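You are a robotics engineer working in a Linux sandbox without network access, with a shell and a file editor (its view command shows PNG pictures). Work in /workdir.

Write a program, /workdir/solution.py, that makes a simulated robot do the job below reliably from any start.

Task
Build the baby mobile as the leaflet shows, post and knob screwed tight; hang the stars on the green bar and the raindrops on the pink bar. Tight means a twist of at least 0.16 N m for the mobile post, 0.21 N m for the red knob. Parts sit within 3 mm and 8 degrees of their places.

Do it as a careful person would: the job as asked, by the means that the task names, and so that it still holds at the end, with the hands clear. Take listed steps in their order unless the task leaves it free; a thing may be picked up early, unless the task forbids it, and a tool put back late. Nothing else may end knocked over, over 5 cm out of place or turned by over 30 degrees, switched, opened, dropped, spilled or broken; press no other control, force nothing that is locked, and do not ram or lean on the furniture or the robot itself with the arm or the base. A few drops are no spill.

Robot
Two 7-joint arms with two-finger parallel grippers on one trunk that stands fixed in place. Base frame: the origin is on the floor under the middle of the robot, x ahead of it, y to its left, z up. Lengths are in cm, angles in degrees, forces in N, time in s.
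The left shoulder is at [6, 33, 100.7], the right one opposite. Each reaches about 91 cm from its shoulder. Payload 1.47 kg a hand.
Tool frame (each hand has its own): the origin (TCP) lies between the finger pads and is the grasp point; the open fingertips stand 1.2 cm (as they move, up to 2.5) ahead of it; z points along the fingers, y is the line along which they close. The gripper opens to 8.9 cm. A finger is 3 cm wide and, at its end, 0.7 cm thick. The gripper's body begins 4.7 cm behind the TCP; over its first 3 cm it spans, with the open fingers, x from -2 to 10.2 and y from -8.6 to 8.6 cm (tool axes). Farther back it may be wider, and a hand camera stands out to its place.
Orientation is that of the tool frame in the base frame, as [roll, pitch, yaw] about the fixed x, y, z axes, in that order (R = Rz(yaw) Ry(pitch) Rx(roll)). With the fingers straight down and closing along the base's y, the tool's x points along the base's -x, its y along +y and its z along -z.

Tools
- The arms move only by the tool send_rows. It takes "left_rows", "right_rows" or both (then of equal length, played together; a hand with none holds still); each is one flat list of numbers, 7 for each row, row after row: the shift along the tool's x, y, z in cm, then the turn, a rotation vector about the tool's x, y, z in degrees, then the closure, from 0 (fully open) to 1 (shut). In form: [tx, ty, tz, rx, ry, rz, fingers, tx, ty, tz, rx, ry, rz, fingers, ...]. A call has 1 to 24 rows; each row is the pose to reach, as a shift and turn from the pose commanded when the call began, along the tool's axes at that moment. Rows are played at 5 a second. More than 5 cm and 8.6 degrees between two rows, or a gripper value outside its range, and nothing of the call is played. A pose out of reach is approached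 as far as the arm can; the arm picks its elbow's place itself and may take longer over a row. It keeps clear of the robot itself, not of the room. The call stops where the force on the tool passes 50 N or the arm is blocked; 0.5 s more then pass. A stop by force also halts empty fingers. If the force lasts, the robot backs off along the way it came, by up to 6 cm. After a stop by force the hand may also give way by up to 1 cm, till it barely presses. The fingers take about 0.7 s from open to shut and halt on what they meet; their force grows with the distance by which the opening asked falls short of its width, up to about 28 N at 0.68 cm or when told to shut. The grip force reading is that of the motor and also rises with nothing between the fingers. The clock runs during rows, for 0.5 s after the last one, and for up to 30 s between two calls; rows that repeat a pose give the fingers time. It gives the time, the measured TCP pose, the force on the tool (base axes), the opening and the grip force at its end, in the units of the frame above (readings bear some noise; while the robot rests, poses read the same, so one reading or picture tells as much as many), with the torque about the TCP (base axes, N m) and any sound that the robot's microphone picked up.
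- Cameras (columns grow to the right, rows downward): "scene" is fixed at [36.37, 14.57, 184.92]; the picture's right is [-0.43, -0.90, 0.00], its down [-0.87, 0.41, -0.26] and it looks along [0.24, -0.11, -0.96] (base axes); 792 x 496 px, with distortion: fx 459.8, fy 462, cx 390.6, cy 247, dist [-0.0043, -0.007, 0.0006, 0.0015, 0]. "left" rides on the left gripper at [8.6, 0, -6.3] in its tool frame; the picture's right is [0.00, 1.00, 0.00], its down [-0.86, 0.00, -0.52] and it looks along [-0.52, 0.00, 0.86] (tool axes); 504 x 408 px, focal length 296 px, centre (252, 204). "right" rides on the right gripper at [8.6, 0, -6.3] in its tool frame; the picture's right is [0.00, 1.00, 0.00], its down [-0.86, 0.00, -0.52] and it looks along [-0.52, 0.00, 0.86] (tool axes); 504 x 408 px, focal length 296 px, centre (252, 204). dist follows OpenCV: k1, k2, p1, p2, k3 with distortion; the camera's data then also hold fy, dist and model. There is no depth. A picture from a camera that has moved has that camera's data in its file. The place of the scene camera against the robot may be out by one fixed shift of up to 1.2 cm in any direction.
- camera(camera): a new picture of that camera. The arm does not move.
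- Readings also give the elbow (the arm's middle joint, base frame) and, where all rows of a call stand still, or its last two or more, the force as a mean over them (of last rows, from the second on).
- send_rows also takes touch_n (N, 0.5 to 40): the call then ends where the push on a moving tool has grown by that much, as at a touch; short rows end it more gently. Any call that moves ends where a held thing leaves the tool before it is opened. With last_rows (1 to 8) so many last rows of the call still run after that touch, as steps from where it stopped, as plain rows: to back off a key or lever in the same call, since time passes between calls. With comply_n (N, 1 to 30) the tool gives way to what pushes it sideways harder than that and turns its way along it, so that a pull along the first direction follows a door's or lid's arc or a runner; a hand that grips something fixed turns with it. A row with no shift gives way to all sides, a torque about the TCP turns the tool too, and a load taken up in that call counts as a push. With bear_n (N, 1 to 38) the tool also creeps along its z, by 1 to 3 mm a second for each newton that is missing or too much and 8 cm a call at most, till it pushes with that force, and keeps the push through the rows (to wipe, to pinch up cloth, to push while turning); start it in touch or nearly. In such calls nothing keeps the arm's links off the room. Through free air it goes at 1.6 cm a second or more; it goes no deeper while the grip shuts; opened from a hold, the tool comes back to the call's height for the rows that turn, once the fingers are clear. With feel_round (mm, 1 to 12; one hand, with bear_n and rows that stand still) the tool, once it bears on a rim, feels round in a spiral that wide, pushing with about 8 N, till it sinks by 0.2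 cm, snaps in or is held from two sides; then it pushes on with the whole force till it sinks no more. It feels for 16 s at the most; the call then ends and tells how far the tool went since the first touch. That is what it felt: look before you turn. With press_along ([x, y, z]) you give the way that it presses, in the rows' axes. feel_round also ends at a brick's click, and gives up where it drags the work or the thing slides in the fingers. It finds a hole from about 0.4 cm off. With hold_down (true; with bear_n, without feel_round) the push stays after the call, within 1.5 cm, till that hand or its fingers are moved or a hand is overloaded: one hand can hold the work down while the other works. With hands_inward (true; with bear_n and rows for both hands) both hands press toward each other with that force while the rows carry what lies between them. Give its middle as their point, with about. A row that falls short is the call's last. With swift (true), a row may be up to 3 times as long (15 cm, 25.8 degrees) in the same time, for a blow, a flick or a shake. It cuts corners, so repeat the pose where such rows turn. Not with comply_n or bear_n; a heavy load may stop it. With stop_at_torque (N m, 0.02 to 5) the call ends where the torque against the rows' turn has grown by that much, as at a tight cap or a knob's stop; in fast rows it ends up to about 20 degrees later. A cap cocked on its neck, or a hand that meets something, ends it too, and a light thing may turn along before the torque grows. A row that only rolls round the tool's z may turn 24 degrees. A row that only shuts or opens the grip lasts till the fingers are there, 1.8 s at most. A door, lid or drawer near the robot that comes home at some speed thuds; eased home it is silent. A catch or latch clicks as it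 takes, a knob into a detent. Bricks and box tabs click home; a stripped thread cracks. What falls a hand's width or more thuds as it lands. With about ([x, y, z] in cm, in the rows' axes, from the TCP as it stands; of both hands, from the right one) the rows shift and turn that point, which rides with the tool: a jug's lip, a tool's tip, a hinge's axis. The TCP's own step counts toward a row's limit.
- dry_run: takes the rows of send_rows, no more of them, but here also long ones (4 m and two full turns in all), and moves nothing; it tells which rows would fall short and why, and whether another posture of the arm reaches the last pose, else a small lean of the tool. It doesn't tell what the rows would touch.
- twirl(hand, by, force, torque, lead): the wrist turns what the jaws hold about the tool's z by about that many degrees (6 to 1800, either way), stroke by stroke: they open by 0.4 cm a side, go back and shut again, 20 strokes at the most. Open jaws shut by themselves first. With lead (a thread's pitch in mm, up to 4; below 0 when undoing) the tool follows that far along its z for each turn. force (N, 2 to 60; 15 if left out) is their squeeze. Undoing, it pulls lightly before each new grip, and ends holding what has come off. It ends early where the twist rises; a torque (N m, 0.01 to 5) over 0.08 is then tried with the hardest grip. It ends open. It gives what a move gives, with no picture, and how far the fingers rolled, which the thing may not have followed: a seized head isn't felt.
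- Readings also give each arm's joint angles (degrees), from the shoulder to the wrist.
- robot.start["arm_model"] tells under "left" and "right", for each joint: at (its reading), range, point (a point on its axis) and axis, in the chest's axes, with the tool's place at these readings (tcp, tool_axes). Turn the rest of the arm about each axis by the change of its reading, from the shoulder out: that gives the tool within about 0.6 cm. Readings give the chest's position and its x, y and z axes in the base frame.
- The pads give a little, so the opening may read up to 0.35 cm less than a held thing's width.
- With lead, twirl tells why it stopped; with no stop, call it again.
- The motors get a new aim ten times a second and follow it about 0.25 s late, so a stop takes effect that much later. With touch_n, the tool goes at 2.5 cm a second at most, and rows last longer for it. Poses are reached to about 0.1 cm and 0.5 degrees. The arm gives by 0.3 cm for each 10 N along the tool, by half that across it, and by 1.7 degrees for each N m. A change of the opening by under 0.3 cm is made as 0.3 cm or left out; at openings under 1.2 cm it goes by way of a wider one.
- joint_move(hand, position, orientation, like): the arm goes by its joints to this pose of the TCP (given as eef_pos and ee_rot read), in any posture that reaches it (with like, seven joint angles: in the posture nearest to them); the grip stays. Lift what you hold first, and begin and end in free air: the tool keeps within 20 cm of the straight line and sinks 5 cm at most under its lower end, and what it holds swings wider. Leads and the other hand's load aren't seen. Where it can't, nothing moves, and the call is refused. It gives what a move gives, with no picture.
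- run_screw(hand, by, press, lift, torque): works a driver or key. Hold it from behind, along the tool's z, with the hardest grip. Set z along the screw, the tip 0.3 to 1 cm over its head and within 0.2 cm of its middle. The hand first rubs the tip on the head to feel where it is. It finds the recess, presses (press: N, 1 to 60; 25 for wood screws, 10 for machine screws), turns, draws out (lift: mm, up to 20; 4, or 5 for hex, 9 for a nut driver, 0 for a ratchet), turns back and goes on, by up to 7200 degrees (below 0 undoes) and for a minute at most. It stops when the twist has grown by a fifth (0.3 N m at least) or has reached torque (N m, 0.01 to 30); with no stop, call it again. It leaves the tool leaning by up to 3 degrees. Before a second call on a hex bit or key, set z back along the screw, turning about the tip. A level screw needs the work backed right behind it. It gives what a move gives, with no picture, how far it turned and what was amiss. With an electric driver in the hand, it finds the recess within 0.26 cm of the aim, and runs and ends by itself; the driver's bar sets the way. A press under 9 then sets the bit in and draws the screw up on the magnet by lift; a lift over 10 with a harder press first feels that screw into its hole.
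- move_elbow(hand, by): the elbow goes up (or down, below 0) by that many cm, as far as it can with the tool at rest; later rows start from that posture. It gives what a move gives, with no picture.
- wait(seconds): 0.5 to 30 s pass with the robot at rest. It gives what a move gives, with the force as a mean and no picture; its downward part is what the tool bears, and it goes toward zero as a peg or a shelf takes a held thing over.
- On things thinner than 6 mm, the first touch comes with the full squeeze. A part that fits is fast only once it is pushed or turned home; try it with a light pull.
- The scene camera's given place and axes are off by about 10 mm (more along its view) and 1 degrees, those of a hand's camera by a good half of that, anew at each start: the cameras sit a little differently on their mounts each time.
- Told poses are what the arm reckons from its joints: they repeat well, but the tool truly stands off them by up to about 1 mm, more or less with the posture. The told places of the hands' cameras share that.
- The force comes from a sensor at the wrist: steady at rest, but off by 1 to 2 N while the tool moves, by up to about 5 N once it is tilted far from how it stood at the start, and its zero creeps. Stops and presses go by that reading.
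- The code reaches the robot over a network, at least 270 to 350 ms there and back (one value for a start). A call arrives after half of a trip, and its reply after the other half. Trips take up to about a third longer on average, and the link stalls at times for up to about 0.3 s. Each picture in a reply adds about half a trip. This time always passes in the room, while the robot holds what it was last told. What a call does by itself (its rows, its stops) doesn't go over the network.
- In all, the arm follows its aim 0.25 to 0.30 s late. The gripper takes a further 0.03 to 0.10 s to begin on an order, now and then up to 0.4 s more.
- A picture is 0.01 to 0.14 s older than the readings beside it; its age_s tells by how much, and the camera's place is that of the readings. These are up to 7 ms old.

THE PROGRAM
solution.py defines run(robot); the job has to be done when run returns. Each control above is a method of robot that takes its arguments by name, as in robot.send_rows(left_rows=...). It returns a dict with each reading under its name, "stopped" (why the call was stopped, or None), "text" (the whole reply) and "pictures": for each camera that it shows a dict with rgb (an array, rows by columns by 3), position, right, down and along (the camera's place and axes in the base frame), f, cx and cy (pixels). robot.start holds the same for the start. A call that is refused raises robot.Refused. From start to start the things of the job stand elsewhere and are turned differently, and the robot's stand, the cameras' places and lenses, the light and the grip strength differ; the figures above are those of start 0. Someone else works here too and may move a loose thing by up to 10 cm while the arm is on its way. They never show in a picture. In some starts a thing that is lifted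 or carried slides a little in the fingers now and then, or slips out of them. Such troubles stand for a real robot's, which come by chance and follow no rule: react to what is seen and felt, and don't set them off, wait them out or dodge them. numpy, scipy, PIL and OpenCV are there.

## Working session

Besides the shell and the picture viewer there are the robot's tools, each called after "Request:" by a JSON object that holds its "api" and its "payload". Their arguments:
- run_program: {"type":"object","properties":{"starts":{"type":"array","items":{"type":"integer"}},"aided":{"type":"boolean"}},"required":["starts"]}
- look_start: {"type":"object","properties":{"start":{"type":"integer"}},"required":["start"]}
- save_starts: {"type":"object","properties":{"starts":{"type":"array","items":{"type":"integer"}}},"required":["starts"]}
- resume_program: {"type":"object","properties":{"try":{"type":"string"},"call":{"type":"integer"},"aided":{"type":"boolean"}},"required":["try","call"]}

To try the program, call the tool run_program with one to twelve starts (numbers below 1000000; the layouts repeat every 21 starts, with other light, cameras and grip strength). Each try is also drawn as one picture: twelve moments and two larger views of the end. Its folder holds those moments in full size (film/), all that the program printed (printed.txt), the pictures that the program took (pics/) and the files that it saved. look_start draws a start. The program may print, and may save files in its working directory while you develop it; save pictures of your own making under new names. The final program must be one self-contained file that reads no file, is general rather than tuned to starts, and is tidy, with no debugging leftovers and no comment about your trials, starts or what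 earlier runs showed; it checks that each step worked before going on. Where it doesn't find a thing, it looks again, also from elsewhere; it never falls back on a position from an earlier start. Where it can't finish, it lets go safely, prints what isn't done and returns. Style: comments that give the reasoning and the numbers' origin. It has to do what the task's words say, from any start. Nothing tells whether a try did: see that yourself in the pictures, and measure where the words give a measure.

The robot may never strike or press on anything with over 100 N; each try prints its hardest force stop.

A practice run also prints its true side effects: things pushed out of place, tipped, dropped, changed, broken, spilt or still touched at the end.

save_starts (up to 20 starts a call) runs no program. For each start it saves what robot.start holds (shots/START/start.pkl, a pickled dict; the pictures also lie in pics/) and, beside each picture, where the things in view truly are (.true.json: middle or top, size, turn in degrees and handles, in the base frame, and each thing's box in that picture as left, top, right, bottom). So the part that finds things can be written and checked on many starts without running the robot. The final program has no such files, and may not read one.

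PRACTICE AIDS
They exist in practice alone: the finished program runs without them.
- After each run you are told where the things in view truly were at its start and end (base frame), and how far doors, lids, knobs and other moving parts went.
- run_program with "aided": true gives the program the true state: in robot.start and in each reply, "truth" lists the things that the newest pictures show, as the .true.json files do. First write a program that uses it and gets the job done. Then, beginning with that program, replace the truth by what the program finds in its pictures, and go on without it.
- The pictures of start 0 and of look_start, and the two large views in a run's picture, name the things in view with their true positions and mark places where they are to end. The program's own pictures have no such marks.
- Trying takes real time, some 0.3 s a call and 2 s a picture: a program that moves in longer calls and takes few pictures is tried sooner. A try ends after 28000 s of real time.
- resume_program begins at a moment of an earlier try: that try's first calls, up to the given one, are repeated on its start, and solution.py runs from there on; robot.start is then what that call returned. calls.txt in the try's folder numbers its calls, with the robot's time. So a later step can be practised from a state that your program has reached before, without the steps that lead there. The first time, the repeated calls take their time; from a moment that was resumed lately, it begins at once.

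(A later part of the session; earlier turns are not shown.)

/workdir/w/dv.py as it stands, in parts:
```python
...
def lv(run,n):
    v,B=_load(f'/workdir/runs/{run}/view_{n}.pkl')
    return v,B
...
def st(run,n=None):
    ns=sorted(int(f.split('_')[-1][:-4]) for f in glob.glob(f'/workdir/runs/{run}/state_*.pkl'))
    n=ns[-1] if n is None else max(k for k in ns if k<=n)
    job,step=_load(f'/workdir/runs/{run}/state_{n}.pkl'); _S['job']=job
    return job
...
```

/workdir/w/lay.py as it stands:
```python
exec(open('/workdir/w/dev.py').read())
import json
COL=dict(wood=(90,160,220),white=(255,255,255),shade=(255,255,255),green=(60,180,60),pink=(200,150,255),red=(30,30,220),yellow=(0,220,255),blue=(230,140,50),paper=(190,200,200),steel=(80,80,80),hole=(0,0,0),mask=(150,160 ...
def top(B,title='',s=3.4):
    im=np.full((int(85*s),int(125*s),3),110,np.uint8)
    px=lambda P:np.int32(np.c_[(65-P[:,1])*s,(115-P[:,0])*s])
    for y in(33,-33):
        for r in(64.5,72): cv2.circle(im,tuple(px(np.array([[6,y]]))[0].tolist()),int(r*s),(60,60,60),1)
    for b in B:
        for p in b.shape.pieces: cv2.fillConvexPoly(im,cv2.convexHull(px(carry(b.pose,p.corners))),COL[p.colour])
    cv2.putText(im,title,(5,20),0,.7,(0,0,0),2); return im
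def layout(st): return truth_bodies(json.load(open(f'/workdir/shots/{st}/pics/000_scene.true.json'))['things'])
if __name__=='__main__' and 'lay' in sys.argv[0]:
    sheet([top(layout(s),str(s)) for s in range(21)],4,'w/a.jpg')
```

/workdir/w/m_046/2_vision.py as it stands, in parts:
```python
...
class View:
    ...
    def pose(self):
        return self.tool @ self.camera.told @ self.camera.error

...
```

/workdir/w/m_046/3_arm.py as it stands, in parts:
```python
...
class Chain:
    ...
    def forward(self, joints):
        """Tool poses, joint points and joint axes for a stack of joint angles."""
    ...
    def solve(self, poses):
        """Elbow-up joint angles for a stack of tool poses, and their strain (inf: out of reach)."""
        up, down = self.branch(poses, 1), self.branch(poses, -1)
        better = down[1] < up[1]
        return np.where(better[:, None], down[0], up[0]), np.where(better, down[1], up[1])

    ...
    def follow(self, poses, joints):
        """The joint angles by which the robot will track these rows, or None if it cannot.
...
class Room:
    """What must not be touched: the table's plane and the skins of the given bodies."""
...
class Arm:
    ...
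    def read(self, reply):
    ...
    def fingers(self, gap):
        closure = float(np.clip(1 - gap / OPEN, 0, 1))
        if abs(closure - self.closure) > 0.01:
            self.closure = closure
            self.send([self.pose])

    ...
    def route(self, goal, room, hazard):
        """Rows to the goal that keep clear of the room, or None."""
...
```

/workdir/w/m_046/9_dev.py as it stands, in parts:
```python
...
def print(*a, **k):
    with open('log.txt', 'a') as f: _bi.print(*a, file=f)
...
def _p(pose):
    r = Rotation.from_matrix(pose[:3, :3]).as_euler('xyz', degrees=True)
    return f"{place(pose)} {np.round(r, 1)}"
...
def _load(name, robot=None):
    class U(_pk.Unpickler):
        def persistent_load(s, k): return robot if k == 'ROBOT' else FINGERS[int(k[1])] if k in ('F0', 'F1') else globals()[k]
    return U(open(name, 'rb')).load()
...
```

```bash
cd /workdir; cat m/2_vision.py
```

```text
# ---------------------------------------------------------------- pictures

# Hue (middle, half-width) and the saturation at which a colour starts and is sure, once the table
# has been balanced to grey. Pink is washed out to pale lilac where the light glances off it.
HUES = {'wood': (34, 13, 0.22, 0.38), 'yellow': (50, 9, 0.30, 0.50), 'green': (120, 30, 0.15, 0.35),
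        'blue': (205, 20, 0.22, 0.42), 'pink': (325, 26, 0.08, 0.25), 'red': (2, 11, 0.35, 0.58)}


def tint(colour, rgb):
    """How much each pixel looks like that colour, from 0 to 1; the table is (1, 1, 1)."""
    hue, saturation, value = np.moveaxis(cv2.cvtColor(rgb, cv2.COLOR_RGB2HSV), -1, 0)
    if colour in HUES:
        middle, width, faint, sure = HUES[colour]
        return (ramp(np.abs(wrap(hue - middle)), width + 5, width - 3)
                * ramp(saturation, faint, sure) * ramp(value, 0.1, 0.25))
    if colour == 'ink':
        return ramp(saturation, 0.25, 0.45)
    if colour == 'black':
        return ramp(value, 0.7, 0.3)
    if colour == 'grey':
        return ramp(saturation, 0.2, 0.1) * ramp(value, 0.3, 0.5) * ramp(value, 1.45, 1.25)
    # Upright paper catches less light than the white drum's top.
    return ramp(saturation, 0.3, 0.2) * ramp(value, 1.03, 1.2 if colour == 'paper' else 1.4)


def in_work_area(points, nearest=40, farthest=115, spread=72):
    """Whether points lie in the sector ahead of the robot where its table can be."""
    distance = norm(points[..., :2])
    return (distance > nearest) & (distance < farthest) & (np.abs(heading(points)) < spread)


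class Camera:
    """A camera's pose in the frame that carries it: as told, and a correction that is fitted."""

    def __init__(self, picture, carrier=np.eye(4)):
        self.told = inverse(carrier) @ frame(picture['along'], picture['right'], picture['position'])
        self.error = np.eye(4)


class View:
    """One picture, with the pose of the tool that took it and that tool's fingers."""

    def __init__(self, picture, camera, tool=np.eye(4), fingers=()):
        self.camera, self.tool, self.fingers = camera, tool, list(fingers)
        self.matrix = np.array([[picture['f'], 0, picture['cx'] - 0.5],
                                [0, picture.get('fy', picture['f']), picture['cy'] - 0.5], [0, 0, 1]])
        self.rgb = picture['rgb'].astype(np.float32)
        if 'dist' in picture:
            self.rgb = cv2.undistort(self.rgb, self.matrix, np.asarray(picture['dist']))
        self.size = np.array(self.rgb.shape[1::-1])
        self.rgb /= np.float32(self.table_colour())

    def without_fingers(self):
        view = copy.copy(self)
        view.fingers = []
        return view

    def table_colour(self):
        """The grey table shows this picture's colour cast and exposure."""
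        pixels = np.mgrid[:self.size[0]:4, :self.size[1]:4].reshape(2, -1).T
        rays, eye = self.rays(pixels) @ self.pose[:3, :3].T, place(self.pose)
        spots = eye + rays * ((TABLE - eye[2]) / np.minimum(rays[:, 2:], -1e-3))
        on_table = in_work_area(spots, 58, 95, 55)
        colours = self.rgb[pixels[:, 1], pixels[:, 0]][on_table if on_table.mean() > 0.1 else ...]
        colours = np.vstack([colours[colours.min(1) > 45], (128, 128, 128)])
        hues, cast = colours / colours.mean(1, keepdims=True), np.ones(3)
        for spread in (0.25, 0.12, 0.06):
            distance = norm(hues - cast)
            grey = distance <= max(spread, distance.min())
            cast = np.median(hues[grey], 0)
        return cast * np.median(colours[grey].mean(1))

    @property
    def pose(self):
        return self.tool @ self.camera.told @ self.camera.error

    def pixels(self, local):
        """Pixels of points in the camera's frame; those behind it land outside the picture."""
        scaled = local / np.maximum(local[..., 2:], 1e-3)
        return np.where(local[..., 2:] > 1, (scaled @ self.matrix.T)[..., :2], -1e4)

    def project(self, points):
        return self.pixels(carry(inverse(self.pose), points))

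    def rays(self, pixels):
        """Rays in the camera's frame, each of depth 1."""
        return np.c_[pixels, np.ones(len(pixels))] @ inverse(self.matrix).T

    def inside(self, pixels, border=5):
        return ((pixels > border) & (pixels < self.size - 1 - border)).all(-1)

    def sample(self, layer, points):
        """A layer's values at the points' pixels; zero outside the picture."""
        column, row = np.moveaxis(np.clip(self.project(points) + 1.5, 0, self.size + 1).astype(int), -1, 0)
        return np.pad(layer, 1)[row, column]

    def uncovered(self, bodies):
        """1 for the pixels that show neither these bodies nor the fingers."""
        layer = np.ones(self.rgb.shape[:2], np.float32)
        for body in (*bodies, *self.fingers):
            for piece in body.shape.pieces:
                local = carry(inverse(self.pose) @ body.seen_from(self), piece.corners)
                if local[:, 2].max() > 1.5:
                    pixels = self.pixels(np.maximum(local, (-np.inf, -np.inf, 1.5)))
                    cv2.fillConvexPoly(layer, cv2.convexHull(np.int32(pixels + 0.5)), 0)
        return layer

    def cast(self, pixels, bodies):
        """Depth and colour of the first piece along each pixel's ray."""
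        rays = self.rays(pixels)
        depth, colour = np.full(len(rays), np.inf), np.full(len(rays), '', 'U8')
        for body in (*bodies, *self.fingers):
            to_body = inverse(body.seen_from(self)) @ self.pose
            eye, ways = place(to_body), rays @ to_body[:3, :3].T
            lines = unit(ways)

            def passing(solid):
                offset = solid.centre - eye
                return np.flatnonzero(offset @ offset - (lines @ offset) ** 2 < solid.radius ** 2)

            for piece in body.shape.pieces if len(passing(body.shape)) else ():
                near = passing(piece)
                slope = ways[near] @ piece.planes[:, :3].T + 1e-12
                reach = -(piece.planes[:, :3] @ eye + piece.planes[:, 3]) / slope
                enter = np.where(slope < 0, reach, 0).max(1)
                hit = (enter < np.where(slope > 0, reach, np.inf).min(1)) & (enter < depth[near])
                depth[near[hit]], colour[near[hit]] = enter[hit], piece.colour
        return depth, colour


# ---------------------------------------------------------------- fitting outlines to edges

class Outline:
    """Points of a body's outline that a view should show, each with the colours on its two sides."""

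    def __init__(self, view, body, others):
        self.view, self.body = view, body
        edges, colours = body.shape.edges, body.shape.edge_colours
        eye = np.r_[place(inverse(body.seen_from(view)) @ view.pose), 1]
        rim = ((edges[:, 9:13] @ eye > 0) != (edges[:, 13:17] @ eye > 0)) & (colours != 'mask')
        self.edges, inner = edges[rim], colours[rim]
        local, pixels, normals = self.projected()
        keep = np.flatnonzero(view.inside(pixels))
        keep = keep[thin(np.c_[pixels[keep], np.round(normals[keep]) * 2.5], 2.5)]
        depth, outer = view.cast(pixels[keep] + 1.5 * normals[keep], [body, *others])
        shown = (depth > local[keep, 2] - 0.3) & (outer != inner[keep]) & (outer != 'mask')
        self.edges, self.inner, self.outer = self.edges[keep[shown]], inner[keep[shown]], outer[shown]

    def projected(self):
        """The points in the camera's frame, their pixels, and their outward normals in the picture."""
        pose = inverse(self.view.pose) @ self.body.seen_from(self.view)
        local = carry(pose, self.edges[:, :3])
        across = np.cross(local, self.edges[:, 3:6] @ pose[:3, :3].T)
        across *= np.sign(np.sum(across * (local - carry(pose, self.edges[:, 6:9])), 1))[:, None]
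        return local, self.view.pixels(local), unit(across[:, :2])

    def search(self, reach):
        """Looks for each point's edge within reach (cm) along its normal.

        Returns the points, normals, offsets in pixels, and how convincing each edge is (0 to 1).
        """
        local, pixels, normals = self.projected()
        step = np.maximum(reach * self.view.matrix[0, 0] / np.maximum(local[:, 2], 1) / 12, 0.5)
        along = np.arange(-16, 17) * step[:, None]
        spots = (pixels[:, None] + along[..., None] * normals[:, None]).astype(np.float32)
        rgb = cv2.remap(self.view.rgb, spots[..., 0], spots[..., 1], cv2.INTER_LINEAR,
                        borderMode=cv2.BORDER_REPLICATE)
        # Shading darkens a part's side and the table at its foot, so hue tells more than brightness.
        hues = 1.5 * rgb / (rgb.mean(-1, keepdims=True) + 0.5)
        signal = np.where(np.isin(self.inner, list(HUES))[:, None, None], hues, rgb)
        change = norm(signal[:, 5:-3] - signal[:, 3:-5])
        # The right edge has the part's colour on its inner side only; a hole, on its outer side.
        fits = np.full(change.shape, 0.7)
        for colour in {*self.inner, *self.outer} & {*HUES, 'white', 'paper', 'black'}:
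            score = tint(colour, rgb)
            drop = score[:, :-8] - score[:, 8:]
            fits[self.inner == colour] = drop[self.inner == colour]
            mouth = (self.inner == 'hole') & (self.outer == colour)
            fits[mouth] = 0.5 - 0.5 * drop[mouth]
        merit = np.sqrt(change) * (np.maximum(fits, 0) + 0.15)
        best = (merit * (1 - 0.5 * np.linspace(-1, 1, 25) ** 2)).argmax(1)
        rows = np.arange(len(best))
        window = np.clip(best[:, None] + np.arange(-2, 3), 0, 24)
        weights = change[rows[:, None], window] ** 4 + 1e-12
        offset = ((weights * window).sum(1) / weights.sum(1) - 12) * step
        return local, normals, offset, ramp(merit[rows, best], 0.05, 0.25)


class Fit(namedtuple('Fit', 'body good bad rough')):
    """A fitted body, and how many of its outline points do and do not lie on an edge.

    rough: the mean square of their distances from the edges, each cut off at 1.4 mm.
    """

    @property
    def support(self):
        return self.good / (self.good + self.bad + 5)

    @property
    def worth(self):
        """For comparing fits of one thing: few misses tell more than many hits."""
        return self.good ** 0.5 * self.support ** 3


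# How far a pose may well be off: three shifts, and three turns about the body's middle.
FIXED = (1e-4,) * 6
LEVEL = (1, 1, 1e-4, 1e-4, 1e-4, 15)  # on the table, as it lay before
LYING = (1, 1, 0.1, 0.7, 0.7, 15)     # on the table
LEANING = (1.5, 1.5, 1, 12, 12, 15)   # on some other part
GRIPPED = (0.6, 0.1, 0.5, 2, 8, 2)    # between the pads, in the tool's axes
STANDING = (1, 1, 0.1, 0.3, 0.3, 10)  # the mobile
UPRIGHT = (1, 1, 0.3, 0.3, 0.3, 1)    # a screw on its stud


def fit(bodies, slacks, views, others=(), reaches=(1.2, 0.6, 0.3, 0.15), camera=None):
    """Moves the bodies' outlines onto the edges in the views, by robust least squares.

    Returns a Fit for each body and leaves the given ones as they are. A camera that is given
    has its error fitted too.
    """
    first, bodies = bodies, [body.at(body.pose) for body in bodies]
    slack = np.r_[np.ravel(slacks), (0.6, 0.6, 0.6, 0.7, 0.7, 0.7) if camera else FIXED]
    for reach in reaches:
        outlines = [(k, Outline(view, body, [b for b in (*bodies, *others) if b is not body]))
                    for k, body in enumerate(bodies) for view in views]
        for _ in range(3):
            pairs = [(b.middle - a.middle, b.pose @ inverse(a.pose)) for a, b in zip(first, bodies)]
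            error = camera.error if camera else np.eye(4)
            moved = np.concatenate([np.r_[offset, rotation_vector(turned)]
                                    for offset, turned in pairs + [(place(error), error)]])
            matrix, vector = np.diag(slack ** -2.0), -moved / slack ** 2
            good, bad, rough = np.zeros((3, len(bodies)))
            for k, outline in outlines:
                if not len(outline.edges):
                    continue
                view, body = outline.view, bodies[k]
                local, normals, offset, merit = outline.search(reach)
                scale = view.matrix[0, 0] / np.maximum(local[:, 2], 1)
                pull = np.c_[normals, -np.sum(normals * local[:, :2], 1) / local[:, 2]] * scale[:, None]
                to_camera = inverse(view.pose) @ body.seen_from(view) @ inverse(body.pose)
                lever = local - carry(to_camera, body.middle[None])
                rows = np.zeros((len(local), len(slack)))
                rows[:, 6 * k:6 * k + 3] = pull @ to_camera[:3, :3]
                rows[:, 6 * k + 3:6 * k + 6] = np.radians(np.cross(lever, pull) @ to_camera[:3, :3])
                rows[:, -6:] = -np.c_[pull, np.radians(np.cross(local, pull))]
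                # Neighbouring points share their errors, so each counts as if it were 2 px off.
                spread = 0.7 + 0.35 * reach * scale
                weight = merit / (1 + (offset / spread) ** 2) ** 2 / (1.3 + spread) ** 2
                matrix += rows.T @ (rows * weight[:, None])
                vector += rows.T @ (offset * weight)
                agree = merit * ramp(np.abs(offset) - 0.04 * scale, 2.0, 1.0)
                good[k] += agree.sum()
                bad[k] += (1 - agree).sum()
                rough[k] += np.minimum((offset / scale) ** 2, 0.02).sum()
            steps = np.linalg.solve(matrix, vector).reshape(-1, 6)
            for body, step in zip(bodies, steps):
                body.pose = shift(step[:3]) @ swing(body.pose, body.middle, step[3:])
            if camera:
                camera.error = camera.error @ shift(steps[-1, :3]) @ turn(steps[-1, 3:])
    return [Fit(*values) for values in zip(bodies, good, bad, (rough + 0.02) / (good + bad + 1))]


def refit(body, views, others, reaches=(1.2, 0.6, 0.3, 0.15)):
    """Fits a loose body flat on the table, or on something else if the edges clearly say so."""
    flat = body.laid_flat()
    result, = fit([flat], [LYING], views, others, reaches)
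    if result.support < 0.9 and abs(flat.middle[2] - body.middle[2]) > 0.2:
        raised, = fit([body], [LYING], views, others, reaches)
        result = raised if raised.worth > 1.1 * result.worth else result
    if result.support < 0.9 and len(views) > 1:
        leaning, = fit([body], [LEANING], views, others, (2.0, *reaches))
        if leaning.worth > 1.25 * result.worth and leaning.support > 0.7 and leaning.body.height > -0.25:
            return leaning
    return result


def hole_shown(view, poses):
    """For poses of the knob: up to 1 if the view shows its hole there, down to -1 if it should but fails to.

    Closing the gaps in the red area gives the face as it would look without a hole. The hole is
    50 to 90 % darker than that; a shadow, 35 % at the most.
    """
    mouths = place(poses @ shift(-1.3 * Z))
    lines, red = mouths - place(view.pose), view.rgb[..., 0]

    def disc(diameter):
        radius = int(diameter / 2 * view.matrix[0, 0] / max(norm(lines[0]), 5))
        return cv2.getStructuringElement(cv2.MORPH_ELLIPSE, (2 * radius + 1,) * 2)

    # Squared colours are more saturated, so a face that the light washes out still counts as red.
    face = cv2.morphologyEx(red * tint('red', view.rgb ** 2), cv2.MORPH_CLOSE, disc(1.1))
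    dark = ramp(view.sample(cv2.dilate(1 - (red + 0.03) / (face + 0.03), disc(0.4)), mouths), 0.35, 0.5)
    facing = np.sum(unit(lines) * poses[:, :3, 2], 1)
    return (dark * ramp(facing, 0.15, 0.35)
            - (1 - dark) * ramp(facing, 0.35, 0.55) * (view.sample(face, mouths) > 0.1))


def knob_up(knob, before, views, others):
    """The knob is nearly a ball: its hole narrows the choice, then the least rough outline wins."""
    axis = Z if before is None else before[:3, 2]
    poses = np.vstack([(SPINS if abs(rest[2, 2]) < 0.9 else SAME) @ rest for rest in KNOB.rests])
    poses = shift(knob.middle * (X + Y) + (TABLE + knob.height * (knob.height > 1)) * Z) @ poses
    shown = sum(hole_shown(view, poses) for view in views)
    # The outlines differ by 1 mm, which is under a pixel from more than 30 cm away.
    near = [view for view in views if norm(place(view.pose) - knob.middle) < 30]
    fits = [fit([knob.at(pose)], [(1, 1, 0.3, 0.7, 0.7, 15)], near or views, others, (0.4, 0.2))[0]
            for pose in poses[shown > shown.max() - 0.4]]
    habit = 0.8 if near else 0.1
    return min(fits, key=lambda each: each.rough * (habit if each.body.pose[:3, 2] @ axis > 0.94 else 1))


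def way_up(result, before, views, others):
    """Settles which side of a fitted knob or bar is up; their outlines change little as they roll."""
    shape, best = result and result.body.shape, None
    if shape is KNOB:
        best = knob_up(result.body, before, views, others)
    elif shape in (GREEN, PINK) and result.support < 0.9:
        fits = [fit([result.body.at(pose)], [LEANING], views, others, (0.8, 0.4, 0.15))[0]
                for pose in result.body.pose @ turns(X, range(0, 360, 30))]
        best = max((each for each in fits if each.support > 0.9 and each.worth > 1.25 * result.worth),
                   key=lambda each: each.worth, default=None)
    return refit(best.body, views, others, (0.3, 0.15)) if best else result


# ---------------------------------------------------------------- finding things

def probes(shape, rest):
    """Points on the top of a resting shape, and points on the table around it."""
    skin = carry(rest, np.vstack([0.85 * p.skin + 0.15 * p.centre for p in shape.pieces
                                  if p.colour == shape.colour]))
    inner = skin[skin[:, 2] > 0.3 * skin[:, 2].max()]
    footprint = carry(rest, shape.skin) * (X + Y)
    cell = max(0.7, shape.radius / 8)
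    around = grid(shape.radius + 2 * cell, 0.4)
    outer = around[np.abs(cKDTree(footprint).query(around)[0] - 1.3 * cell) < 0.2]
    return inner[thin(inner, cell)], outer[thin(outer, 1.5 * cell)] + 0.5 * Z


def guesses(view, shape, others, spots):
    """(score, pose) for ways the shape may lie on the spots: its colour on it, grey round it."""
    shown = view.uncovered(others)
    own, grey = tint(shape.colour, view.rgb) * shown, tint('grey', view.rgb) * shown
    if shape.colour == 'wood':  # the parts are brighter than the table, the furniture's legs darker
        own *= ramp(view.rgb.max(-1), 0.2, 1.0)
    spots = spots[thin(spots, max(0.6, shape.radius / 12))]
    found = []
    for rest in shape.rests:
        inner, outer = probes(shape, rest)
        cross = carry(rest, shape.centre[None]) + 0.9 * np.array([X, Y, -X, -Y, 0 * Z])
        ring = carry(SPINS, np.array([(shape.radius + 1.5) * X]))[:, 0]
        near = spots[view.sample(own, spots[:, None] + cross).max(1) > 0.3]
        near = near[view.sample(grey, near[:, None] + ring).mean(1) > 0.12]
        upright = len(shape.twins) > 2 and abs(rest[2, 2]) > 0.9
        yaws = turns(Z, [0] if upright else np.arange(0, 360, np.clip(100 / shape.radius, 6, 30)))
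        scores = np.array([
            view.sample(1.5 * own - 0.5 * shown, near[:, None] + carry(yaw, inner)).mean(1)
            + view.sample(0.5 * grey - own, near[:, None] + carry(yaw, outer)).mean(1) for yaw in yaws])
        for _ in range(3 if len(near) else 0):
            j, i = np.unravel_index(scores.argmax(), scores.shape)
            found.append((scores[j, i], shift(near[i]) @ yaws[j] @ rest))
            scores[np.ix_(yaws[:, 0, :2] @ yaws[j, 0, :2] > 0, norm(near - near[i]) < shape.radius)] = -1
    return found


def leaflet_guesses(view, shape, others, spots):
    """Its paper is as pale as the robot's arms, so the leaflet is known by its printed pictures."""
    def on_sheet(*rows):  # (height, places across), read off a picture of it
        return np.array([(x, (z - 0.3) * LEAN, z) for z, xs in rows for x in xs])

    printed = on_sheet((19, (-17, -13)), (12.6, (-15, -5, 5, 15)), (9.7, (-15, -5, 5, 15)),
                       (6.3, (-10,)), (4.2, (9, 11)), (2.3, (-10,)))
    blank = on_sheet((2, (-19, -15, -4, 0, 4, 16, 19)), (5.5, (-19, -15, -4, 16, 19)))
    paper, grey = tint('paper', view.rgb) * view.uncovered(others), tint('grey', view.rgb)
    ink = cv2.dilate(tint('ink', view.rgb), np.ones((5, 5), np.uint8))
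    spots = spots[thin(spots, 1.0)]
    spots = spots[view.sample(paper, spots + 3 * Z) > 0.2]
    if not len(spots):
        return []
    poses = (shift(spots)[:, None] @ turns(Z, range(-160, -10, 3))).reshape(-1, 4, 4)
    scores = (view.sample(ink, carry(poses, printed)).mean(1)
              * view.sample(paper * (1 - ink), carry(poses, blank)).mean(1)
              * view.sample(grey, carry(poses, np.outer(range(-18, 19, 6), X) - 2 * Y)).mean(1))
    return [(scores.max() ** (1 / 3), poses[scores.argmax()])]


def locate(body, views, others, spots):
    """The best Fit of the body on any of the spots, or None if it is not in the views."""
    guess = leaflet_guesses if body.shape is LEAFLET else guesses
    found = [each for view in views for each in guess(view, body.shape, others, spots)]
    found.sort(key=lambda each: -each[0])
    best, most, rests = None, 0, []
    reaches = (max(1.2, body.shape.radius / 8), 1.0, 0.5, 0.15)
    for score, pose in found:
        rests.append(body.shape.rest_of(pose))
        if score > max(0.3, 0.6 * found[0][0]) and rests.count(rests[-1]) <= 4:
            result = refit(body.at(pose), views, others, reaches)
            # Some rests differ only in a hole or notch; the usual one wins unless the edges object.
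            worth = result.worth * score ** 0.5 * (1 if rests[-1] else 1.1)
            known = any(b.shape is body.shape and norm(b.middle - result.body.middle) < 2 for b in others)
            if result.support > 0.45 and worth > most and not known:
                best, most = result, worth
    return way_up(best, body.pose, views, others)


def table_sides(view, points):
    """Half-planes (a, b, c), with a x + b y + c < 0 on the table that the points rest on.

    Its top measures 130 x 72 cm. Each pair of sides is tried at every place round the points, and
    only what lies between all the well-marked pairs counts as table.
    """
    rgb = cv2.GaussianBlur(view.rgb, (0, 0), 0.8)

    def pairs(normal, width):
        along, across = points @ normal, points @ np.cross(Z, normal)
        offsets = np.arange(along.max() - width, along.min(), 0.4)
        line = np.outer(np.linspace(across.min(), across.max(), 60), np.cross(Z, normal)) + TABLE * Z
        marks = np.zeros(len(offsets))
        for side, outward in ((offsets, -0.8), (offsets + width, 0.8)) if len(offsets) else ():
            inner, outer, deep = (np.dstack([view.sample(rgb[..., c], line + np.outer(side + step, normal)[:, None])
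                                             for c in range(3)]) for step in (-outward, outward, -4 * outward))
            step = norm(inner - outer) - norm(inner - deep)  # the table itself is plain
            marks += (ramp(step, 0.02, 0.2) * tint('grey', inner) * outer.any(-1)).mean(1)
        return [(mark, [np.r_[-normal[:2], offset], np.r_[normal[:2], -offset - width]])
                for mark, offset in zip(marks, offsets)]

    def well_marked(found):
        best = max(mark for mark, _ in found)
        return np.vstack([sides for mark, sides in found if mark >= 0.9 * best - 0.08])

    long_sides = well_marked([pair for yaw in range(-60, 61) for pair in pairs(toward(yaw), 72)])
    return np.vstack([long_sides, well_marked(pairs(toward(heading(long_sides[1::2].mean(0)) + 90), 130))])
```

```bash
cd /workdir; ls runs/046_start162 | head -40; grep -nE "STEP|TROUBLE|no route" runs/046_start162/log.txt | head -50; sed -n 495,515p runs/046_start162/calls.txt | cut -c1-260; cat w/dv.py; cat w/mock.py
```

```text
calls.txt
film
film.png
log.txt
pics
printed.txt
solution.py
state_0.pkl
state_120.pkl
state_139.pkl
state_312.pkl
state_349.pkl
state_382.pkl
state_403.pkl
state_452.pkl
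state_473.pkl
state_509.pkl
state_51.pkl
state_510.pkl
state_511.pkl
state_512.pkl
state_513.pkl
state_514.pkl
state_515.pkl
state_516.pkl
state_517.pkl
state_518.pkl
state_519.pkl
state_520.pkl
state_521.pkl
state_522.pkl
state_523.pkl
state_524.pkl
state_525.pkl
state_526.pkl
state_527.pkl
state_528.pkl
state_529.pkl
state_530.pkl
state_531.pkl
1:[0 0s] === STEP 0 survey 
13:[51 110s] === STEP 1 find_rest 
15:[51 110s] === STEP 2 place_foot 
23:[75 184s] === STEP 3 make_room 
31:[92 219s] TROUBLE the pink bar slipped out of the fingers < send < play < travel < go < set_down < move_aside < clear_away < make_room
35:[94 224s] === STEP 3 make_room 
48:[120 281s] === STEP 4 screw post 0.16
57:[137 316s] TROUBLE the post slipped out of the fingers < send < play < travel < go < set_down < move_aside < fetch < start_thread < screw
61:[139 321s] === STEP 4 screw post 0.16
142:[312 605s] === STEP 5 stack drum
160:[349 680s] === STEP 6 stack green bar
176:[382 734s] === STEP 7 stack pink bar
185:[401 767s] TROUBLE the pink bar slipped out of the fingers < send < play < travel < go < bring < stack
189:[403 771s] === STEP 7 stack pink bar
211:[452 869s] === STEP 8 screw knob 0.21
218:[471 911s] TROUBLE the knob slipped out of the fingers < send < play < line < take < move_aside < fetch < start_thread < screw
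222:[473 916s] === STEP 8 screw knob 0.21
233:[507 1001s] TROUBLE the knob slipped out of the fingers < send < play < travel < go < set_down < move_aside < fetch < start_thread < screw
237:[509 1005s] === STEP 8 screw knob 0.21
239:[509 1005s]   no route [ 33.   56.  103.7] [180.    0.   38.7]
241:[509 1005s] TROUBLE the left arm has no free way < travel < park < find < locate_both < screw
246:[510 1022s] === STEP 8 screw knob 0.21
248:[510 1022s]   no route [ 33.   56.  103.7] [180.    0.   38.7]
250:[510 1022s] TROUBLE the left arm has no free way < travel < park < find < locate_both < screw
255:[511 1038s] === STEP 8 screw knob 0.21
257:[511 1038s]   no route [ 33.   56.  103.7] [180.    0.   38.7]
259:[511 1038s] TROUBLE the left arm has no free way < travel < park < find < locate_both < screw
264:[512 1054s] === STEP 8 screw knob 0.21
266:[512 1054s]   no route [ 33.   56.  103.7] [180.    0.   38.7]
268:[512 1054s] TROUBLE the left arm has no free way < travel < park < find < locate_both < screw
273:[513 1069s] === STEP 8 screw knob 0.21
275:[513 1069s]   no route [ 33.   56.  103.7] [180.    0.   38.7]
277:[513 1069s] TROUBLE the left arm has no free way < travel < park < find < locate_both < screw
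282:[514 1084s] === STEP 8 screw knob 0.21
284:[514 1084s]   no route [ 33.   56.  103.7] [180.    0.   38.7]
286:[514 1084s] TROUBLE the left arm has no free way < travel < park < find < locate_both < screw
291:[515 1101s] === STEP 8 screw knob 0.21
293:[515 1101s]   no route [ 33.   56.  103.7] [180.    0.   38.7]
295:[515 1101s] TROUBLE the left arm has no free way < travel < park < find < locate_both < screw
300:[516 1117s] === STEP 8 screw knob 0.21
302:[516 1117s]   no route [ 33.   56.  103.7] [180.    0.   38.7]
304:[516 1117s] TROUBLE the left arm has no free way < travel < park < find < locate_both < screw
309:[517 1131s] === STEP 8 screw knob 0.21
311:[517 1131s]   no route [ 33.   56.  103.7] [180.    0.   38.7]
313:[517 1131s] TROUBLE the left arm has no free way < travel < park < find < locate_both < screw
318:[518 1150s] === STEP 8 screw knob 0.21
320:[518 1150s]   no route [ 33.   56.  103.7] [180.    0.   38.7]
322:[518 1150s] TROUBLE the left arm has no free way < travel < park < find < locate_both < screw
327:[519 1166s] === STEP 8 screw knob 0.21
329:[519 1166s]   no route [ 33.   56.  103.7] [180.    0.   38.7]
495 979.5 s wait
496 979.8 s camera
497 981.2 s send_rows
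498 984.1 s send_rows
499 985.2 s send_rows
500 986.3 s send_rows
501 987.4 s send_rows
502 988.6 s send_rows
503 990.0 s wait
504 990.4 s camera
505 992.2 s send_rows
506 998.6 s send_rows
507 1000.7 s send_rows
508 1001.9 s send_rows
509 1005.1 s send_rows
510 1021.6 s send_rows
511 1037.7 s send_rows
512 1053.7 s send_rows
513 1069.2 s send_rows
514 1084.1 s send_rows
515 1100.9 s send_rows
import sys,glob,pickle,os,json,time
sys.path.insert(0,'/workdir')
exec(''.join(open(f).read() for f in sorted(glob.glob('/workdir/m/[0-9]*.py'))))
exec(open('/workdir/w/dbg.py').read())
def lv(run,n):
    v,B=_load(f'/workdir/runs/{run}/view_{n}.pkl')
    return v,B
def byname(B,n): return [b for b in B if b.name==n][0]
def st(run,n=None):
    ns=sorted(int(f.split('_')[-1][:-4]) for f in glob.glob(f'/workdir/runs/{run}/state_*.pkl'))
    n=ns[-1] if n is None else max(k for k in ns if k<=n)
    job,step=_load(f'/workdir/runs/{run}/state_{n}.pkl'); _S['job']=job
    return job
import builtins; print=builtins.print
def _log(*a): pass
def pic(run,name):
    d=json.load(open(f'/workdir/runs/{run}/pics/{name}.json')); d['rgb']=cv2.imread(f'/workdir/runs/{run}/pics/{name}.png')[...,::-1].copy(); return d
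# belief-only simulation of the planner: python w/mock.py seed...   (seed%21 = layout; seed>=21: perturbed + drops)
import sys,glob,pickle,os,json,time,types,traceback
exec(open('/workdir/w/lay.py').read())
LOG=[]
def log(*a): LOG.append(' '.join(map(str,a)))
def fit(bodies,slacks,views,others=(),reaches=(),camera=None): return [Fit(b.at(b.pose),100,0,0) for b in bodies]
_Arm=Arm
class Arm(_Arm):
    def rest(s): pass
    def look(s): return types.SimpleNamespace(camera=s.camera,tool=s.pose)
    def send(s,poses,**o):
        poses=np.array(poses); J=s.chain.follow(poses,s.joints); s.robot.rows+=len(poses)
        if J is None:
            j,st=s.chain.solve(poses[-1:])
            log('  !follow',s.side,np.round(place(poses[-1]),1),np.round(s.joints),st,[f.name for f in traceback.extract_stack()[-5:-1]])
            if st[0]==np.inf: return None
            J=j
        s.pose,s.joints=poses[-1],J[-1]
        if s.closure<1: s.gap=OPEN*(1-s.closure)
        job=s.robot.job
        if s.held and s.held is not job.mobile and len(poses)>8 and s.robot.drops and s.robot.rng.random()<0.04 and 'touch_n' not in o:
            s.robot.drops-=1; lost=s.unload(); s.gap=0
            where=place(poses[s.robot.rng.integers(len(poses))]); scatter(job,lost,where,4,s.robot.rng,True); lost.sure=False
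            log('  DROP',lost.name,np.round(lost.middle),lost.shape.rest_of(lost.pose)); raise Trouble('slipped')
    def feel(s,goal,step=0.2,force=3.0):
        if step==0.12 and s.held: s.send(straight(s.pose,shift(2.5*Z)@goal,1,2),touch_n=1); return True
        s.send(straight(s.pose,goal,1,2),touch_n=1); return False
    def grip(s,w): s.closure=1.0; s.gap=w; return True
    def park(s): s.pose=s.parking; s.joints=s.chain.solve(s.pose[None])[0][0]; s.parked=True
    def read(s,r):
        if r: _Arm.read(s,r)
        else: s.joints=s.chain.solve(s.pose[None])[0][0]
def scatter(job,b,where,r,rng,anyrest):
    room=Room(job.others(b))
    for k in range(3000):
        p=where*(X+Y)+TABLE*Z+rng.normal(size=3)*(X+Y)*(r*(1+k/100))
        rest=b.shape.rests[rng.integers(len(b.shape.rests)) if anyrest else b.shape.rest_of(b.pose)]
        if b.shape is POST: rest=POST.rests[1]
        if b.shape in (STAR,RAINDROP): rest=b.shape.rests[0]
        pose=shift(p)@turn(rng.uniform(0,360)*Z)@rest
        c=carry(pose,b.shape.centre[None])[0]
        inside=any(o.shape.distance(carry(inverse(o.pose),c[None]))[0]<0 for o in job.others(b))
        if room.body_gap(pose[None],b.shape,False)[0]>0.4 and not inside and job.off_table(p)<(-8 if b.shape is FOOT else -2) and min(level_distance(p,a.chain.shoulder) for a in job.arms)<82 and carry(inverse(job.leaflet.pose),p[None])[0,1]<-2: b.pose=pose; return
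class Robot:
    class Refused(Exception): pass
    def move_elbow(s,**k): return None
_Job=Job
class Job(_Job):
    def survey(s):
        r=s.robot; r.job=s
        for a in s.arms: a.park(); a.fingers(OPEN)
        P=pickle.load(open(f'/workdir/w/lay{r.seed%21}.pkl','rb'))
        for b in s.bodies:
            k=[n for n,p in P].index({'green bar':'green','pink bar':'pink','raindrop':'drop'}.get(b.name,b.name)); b.pose=P.pop(k)[1]; b.sure=True
        pic=r.start['pictures']['scene']; base=carry(s.leaflet.pose,np.array([(x,y,0) for x in(-19,19) for y in(2,17)]))
        s.table=table_sides(View(pic,Camera(pic)),np.vstack([base,*(b.middle for b in s.bodies[1:])]))
        if len(s.table)>200: s.table=np.array([[-1,0,51.],[1,0,-123],[0,1,-64],[0,-1,-66]])
        if r.seed>=21:
            for k in r.rng.choice(10,3,replace=False)+1: scatter(s,s.bodies[k],s.bodies[k].middle,5,r.rng,False)
        r.pics=[top(s.others(),str(r.seed),2.4)]
    def refresh(s,*a): pass
    def scene(s): return None
    def sight(s,b,v): b.sure=True
    def sought(s,b,*a): return Fit(b.at(b.pose),100,0,0)
    def perched(s,*a): return []
    def turned(s,pose,*a): return Fit(s.mobile.at(pose),100,0,0)
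    def lower(s,arm,part,seat,home=0.3): arm.line(s.over_seat(part,seat,0))
    def stroke(s,part,*a): s.builder.send(s.builder.pose@turns(Z,range(20,281,20))); return 280,1.0
    def review(s): pass
    def attempt(s,step,*a):
        def f(*a):
            t=time.process_time()
            try: step(*a)
            except Trouble as e: log('  TROUBLE',step.__name__,e,[f.name for f in traceback.extract_tb(e.__traceback__)][2:]); raise
            finally:
                if time.process_time()-t>25: log('  slow',step.__name__,round(time.process_time()-t))
        ok=_Job.attempt(s,f,*a)
        if step.__name__=='make_room' or not ok: s.robot.pics.append(top(s.others(),'' if ok else 'FAIL',2.4))
        return ok
    def set_down(s,arm,pose): b=arm.held; _Job.set_down(s,arm,pose); log('aside',b.name,arm.side[0],np.round(b.middle[:2]),b.shape.rest_of(pose))
    def turn_over(s,b): _Job.turn_over(s,b); log('over',np.round(b.middle[:2]),round(heading(b.pose[:3,0])))
    def push(s,b,*a): log('push',b.name,np.round(b.middle[:2])); _Job.push(s,b,*a)
    def slide_foot(s,lane): _Job.slide_foot(s,lane); log('foot',np.round(s.mobile.middle[:2]))
    def move_mobile(s,a,w=0*X): log('turn',round(a),np.round(w[:2]) if w.any() else ''); p=s.mobile.pose; _Job.move_mobile(s,a,w); s.mobile.pose=shift(w)@p@turn(-a*Z)
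    def give_up(s): log('FAILED')
import builtins
def print(*a,**k): pass
def go(seed):
    r=Robot(); r.seed=seed; r.start=pickle.load(open(f'/workdir/shots/{seed%21}/start.pkl','rb')); r.rows=0; r.rng=np.random.default_rng(seed); r.drops=2*(seed>=21)
    LOG.clear(); t=time.process_time()
    try: run(r)
    except Exception: log(traceback.format_exc())
    builtins.print(f'#{seed}',f'cpu {time.process_time()-t:.0f} rows {r.rows}:','; '.join(LOG).replace('. ',' ').replace('.]',']'),flush=True)
    sheet(r.pics,3,f'/workdir/w/mock{seed}.jpg')
    return r
if __name__=='__main__' and 'mock' in sys.argv[0]:
    for s in sys.argv[1:]: go(int(s))
```

```bash
cd /workdir; sed -n 222,240p runs/046_start162/log.txt | cut -c1-250; cat > w/t1.py <<'E'
exec(open('/workdir/w/dv.py').read())
v,B=lv('046_start162',504)
arm=v.fingers[0].holder
print(arm.side,arm.joints,_p(arm.pose),arm.held.name, arm.chain.range.T)
job=st('046_start162',509)
a=job.arms[0]
print(a.joints,_p(a.pose),a.chain.solve(a.pose[None]), a.chain.forward(a.joints[None])[1][0])
for b in job.bodies: print(b.name,b.middle,b.sure)
E
OMP_NUM_THREADS=1 python w/t1.py
```

```text
[473 916s] === STEP 8 screw knob 0.21
[473 916s] find knob
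[485 940s]   believe knob True sup 0.95 n 98 [52.15  0.01 75.49] [ 180.   -0. -179.]  
[485 940s] start_thread knob
[485 940s] move_aside knob 
[485 940s] take left knob 
[492 972s]   believe knob True sup 0.91 n 52 [52.12  0.01 75.4 ] [-180.     0.   179.4]  
[496 980s]   believe knob True sup 0.93 n 104 [52.09  0.   75.41] [-180.     0.   178.5]  
[502 989s]   grip left True 3.19/3.2 27.6 [50.75 -1.18 77.15] [-179.9  -45.    43. ] F [2.6 0.  0.9]
[505 992s] set_down left 
[507 1001s]    SOUND ['heard: thud']
[507 1001s] TROUBLE the knob slipped out of the fingers < send < play < travel < go < set_down < move_aside < fetch < start_thread < screw
Trying again: the knob slipped out of the fingers.
[507 1001s] withdraw left
[509 1005s] withdraw right
[509 1005s] === STEP 8 screw knob 0.21
[509 1005s] find foot
[509 1005s]   no route [ 33.   56.  103.7] [180.    0.   38.7]
[509 1005s]    slow route 14
left [-103.5  -43.2  150.8  103.7  -34.6   48.3  122.3] [50.75 -1.18 77.15] [-179.9  -45.    43. ] knob [[-175. -116. -175.   -3. -175.  -95. -175.]
 [ 175.  118.  175.  181.  175.  178.  175.]]
[-175.4  -60.4  130.2   56.5   63.1  117.7   27.9] [62.25 38.22 88.71] [178.2  43.7  59.9] (array([[-18.28,  50.73,  -0.  ,  59.75,  29.55, 102.2 ,  40.07]]), array([0.13])) [[  6.    33.   100.7 ]
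 [  6.    33.   100.7 ]
 [ 31.39  30.96 115.17]
 [ 33.38  34.82 112.22]
 [ 64.57  50.93 111.12]
 [ 64.57  50.93 111.12]
 [ 67.03  47.47  99.56]]
leaflet [103.2  -15.46  87.29] False
foot [61.5   6.23 86.6 ] False
star [ 59.03 -10.14  74.89] False
star [ 80.62 -25.72  74.78] False
raindrop [ 55.58 -18.56  74.83] False
raindrop [ 71.61 -13.77  74.79] False
knob [59.85 33.7  83.3 ] False
```

```bash
cd /workdir; cat > w/t1.py <<'E'
exec(open('/workdir/w/dv.py').read())
ns=sorted(int(f.split('_')[-1][:-4]) for f in glob.glob('/workdir/runs/046_start162/view_*.pkl'))
for n in ns:
    if n<440: continue
    v,B=lv('046_start162',n)
    arm=v.fingers[0].holder
    print(n,arm.side,arm.joints,_p(arm.pose),arm.chain.solve(arm.pose[None])[0][0])
E
OMP_NUM_THREADS=1 python w/t1.py; sed -n 472,496p runs/046_start162/calls.txt | tr '\n' ';'; grep -c move_elbow runs/04[1-6]*/calls.txt | tr '\n' ' '
```

```text
452 left [ -6.1  15.5  15.6  91.7  27.1  69.8 -88.1] [ 61.25  14.94 103.93] [179.8 -30.  -88.2] [  7.25  15.08  -0.    91.35  31.41  71.52 -90.65]
458 left [ 39.6  28.7  34.1 119.7 -74.   83.4 147.2] [38.68 -2.11 84.05] [-179.9  -59.9   29.9] [ 70.14  24.27  -0.   120.6  -64.11  71.19 143.2 ]
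462 left [ 43.5  31.1  17.8 120.7 -80.2  71.2 148.5] [45.32  1.74 79.52] [-179.9  -59.9   29.9] [ 59.63  29.79  -0.   120.97 -74.48  63.88 147.  ]
470 left [ 40.8  35.1  14.5 118.6 -85.   67.8 149.6] [49.1   3.89 77.06] [180.  -59.9  30.6] [ 53.84  34.08  -0.   118.82 -79.88  61.01 148.81]
481 right [ -9.8   6.3  39.8 127.6  -4.1  27.9  57.1] [52.45 -6.09 91.4 ] [-162.7   -9.8  -26.2] [ 29.73   4.84   0.   127.56   3.92  27.92  51.29]
485 right [  3.4 -11.2  43.9 132.    6.   36.5 -82. ] [39.46  3.18 97.02] [159.9   0.  125.8] [ 48.51  -7.96   0.   131.97  -7.3   36.57 -72.17]
492 left [-111.4  -34.9  172.6   92.2  -40.1   74.3  126.8] [44.4  -8.18 86.82] [179.8 -45.3  46.2] [ 62.83  34.74  -0.    91.92 -43.85  76.31 128.77]
496 left [-105.8  -38.7  158.1  100.6  -36.8   58.2  124.3] [48.31 -3.69 80.73] [-179.8  -45.1   44.4] [ 56.2   36.75  -0.    99.35 -49.9   65.42 131.33]
504 left [-103.5  -43.2  150.8  103.7  -34.6   48.3  122.3] [50.75 -1.18 77.15] [-179.9  -45.    43. ] [ 51.98  39.34  -0.   101.67 -54.96  59.35 133.15]
472 912.7 s send_rows;473 915.8 s send_rows;474 921.3 s send_rows;475 923.1 s move_elbow;476 924.3 s joint_move;477 924.7 s camera;478 929.5 s send_rows;479 930.7 s move_elbow;480 932.0 s wait;481 932.4 s camera;482 937.8 s send_rows;483 939.0 s move_elbow;484 940.3 s wait;485 940.6 s camera;486 956.8 s send_rows;487 962.4 s send_rows;488 963.8 s joint_move;489 969.0 s send_rows;490 970.9 s move_elbow;491 972.3 s wait;492 972.6 s camera;493 976.9 s send_rows;494 978.2 s move_elbow;495 979.5 s wait;496 979.8 s camera;runs/041_start126/calls.txt:13 runs/041_start127/calls.txt:17 runs/041_start128/calls.txt:10 runs/041_start129/calls.txt:15 runs/041_start130/calls.txt:19 runs/041_start131/calls.txt:20 runs/041_start132/calls.txt:15 runs/041_start133/calls.txt:14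 runs/041_start134/calls.txt:22 runs/041_start135/calls.txt:14 runs/041_start136/calls.txt:14 runs/041_start137/calls.txt:26 runs/042_start138/calls.txt:34 runs/042_start139/calls.txt:19 runs/042_start140/calls.txt:17 runs/042_start141/calls.txt:42 runs/042_start142/calls.txt:16 runs/042_start143/calls.txt:22 runs/042_start144/calls.txt:35 runs/042_start145/calls.txt:18 runs/042_start146/calls.txt:17 runs/042_start147/calls.txt:20 runs/042_start148/calls.txt:17 runs/042_start149/calls.txt:2 runs/043_start150/calls.txt:17 runs/043_start151/calls.txt:15 runs/043_start152/calls.txt:39 runs/043_start153/calls.txt:21 runs/043_start154/calls.txt:14 runs/043_start155/calls.txt:21 runs/043_start156/calls.txt:22 runs/043_start157/calls.txt:12 runs/043_start158/calls.txt:17 runs/043_start159/calls.txt:19 runs/043_start160/calls.txt:21 runs/043_start170/calls.txt:47 runs/044_start170/calls.txt:20 runs/045_start170/calls.txt:10 runs/046_start161/calls.txt:51 runs/046_start162/calls.txt:12 runs/046_start163/calls.txt:19 runs/046_start164/calls.txt:36 runs/046_start165/calls.txt:10 runs/046_start166/calls.txt:27 runs/046_start167/calls.txt:22 runs/046_start168/calls.txt:17 runs/046_start169/calls.txt:16 runs/046_start171/calls.txt:15 runs/046_start174/calls.txt:12 runs/046_start176/calls.txt:25 
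```

```bash
cd /workdir; cat > w/t1.py <<'E'
exec(open('/workdir/w/dv.py').read())
v,B=lv('046_start162',492)
arm=v.fingers[0].holder
goal=arm.pose.copy()
job=st('046_start162',473)
arm.pose=arm.parking; arm.joints=arm.chain.solve(arm.pose[None])[0][0]; print(arm.joints)
room=Room([b for b in B if not b.holder])
for k in range(6):
    rows=arm.route(goal,room,job.hazard)
    J=arm.chain.follow(rows,arm.joints); print(len(rows),J[-1])
print(J[::2])
# how often mirrored
for run in sorted(glob.glob('/workdir/runs/046_*')):
    ns=sorted(int(f.split('_')[-1][:-4]) for f in glob.glob(run+'/view_*.pkl'))
    out=[]
    for n in ns:
        v,B=_load(f'{run}/view_{n}.pkl'); j=v.fingers[0].holder.joints
        if abs(j[2])>45: out.append((n,int(j[2])))
    print(run[-3:],len(ns),out)
E
time OMP_NUM_THREADS=1 python w/t1.py
```

```text
[-40.43 -24.22   0.   128.91  -0.    75.3   -1.77]
21 [ 26.22  47.57  52.55  89.29 -71.65  97.81 139.77]
22 [-72.16 -54.26 118.52  94.64   1.55  63.59 101.13]
21 [ 26.43  47.36  52.17  89.31 -71.4   97.58 139.71]
19 [ 26.85  46.97  51.42  89.35 -70.91  97.13 139.58]
20 [ 30.24  44.14  45.58  89.62 -67.25  93.85 138.56]
20 [ 26.72  47.09  51.64  89.33 -71.06  97.27 139.62]
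[[-38.77 -21.8    5.45 127.97  -1.09  76.46   5.5 ]
 [-35.05 -17.41  16.84 126.14  -4.75  78.39  21.55]
 [-30.86 -13.23  28.55 124.15 -10.2   80.21  39.36]
 [-27.09  -8.76  39.35 117.14 -17.22  84.67  58.57]
 [-22.45  -3.38  49.35 110.5  -25.36  89.88  77.82]
 [-15.28   3.75  57.72 103.96 -34.91  96.74  97.17]
 [ -3.52  11.94  61.97  97.68 -44.91 104.78 115.23]
 [  7.27  24.8   59.8   94.73 -54.8  104.77 124.81]
 [ 16.27  34.56  56.34  92.37 -62.18 102.52 131.52]
 [ 23.56  43.08  53.12  90.3  -68.31  99.18 137.07]]
161 174 [(25, 48), (410, 46)]
162 75 [(25, 48), (492, 172), (496, 158), (504, 150)]
163 108 [(13, 46), (19, 63), (25, 78), (806, 70), (969, 63)]
164 161 [(13, 45), (19, 61), (25, 76), (873, 59)]
165 37 [(13, 49), (19, 63), (25, 79)]
166 133 [(13, 46), (19, 61), (25, 78)]
167 114 [(13, 46), (19, 62), (25, 77), (604, 63), (697, 54), (764, 49)]
168 109 [(13, 46), (19, 61), (25, 78), (830, 73)]
169 109 [(19, 58), (25, 75), (830, 70)]
171 144 [(13, 46), (19, 63), (25, 78)]
174 114 [(13, 47), (19, 63), (25, 78)]
176 127 [(13, 46), (19, 61), (25, 77)]
real	0m16.110s
user	0m6.968s
sys	0m3.803s
```

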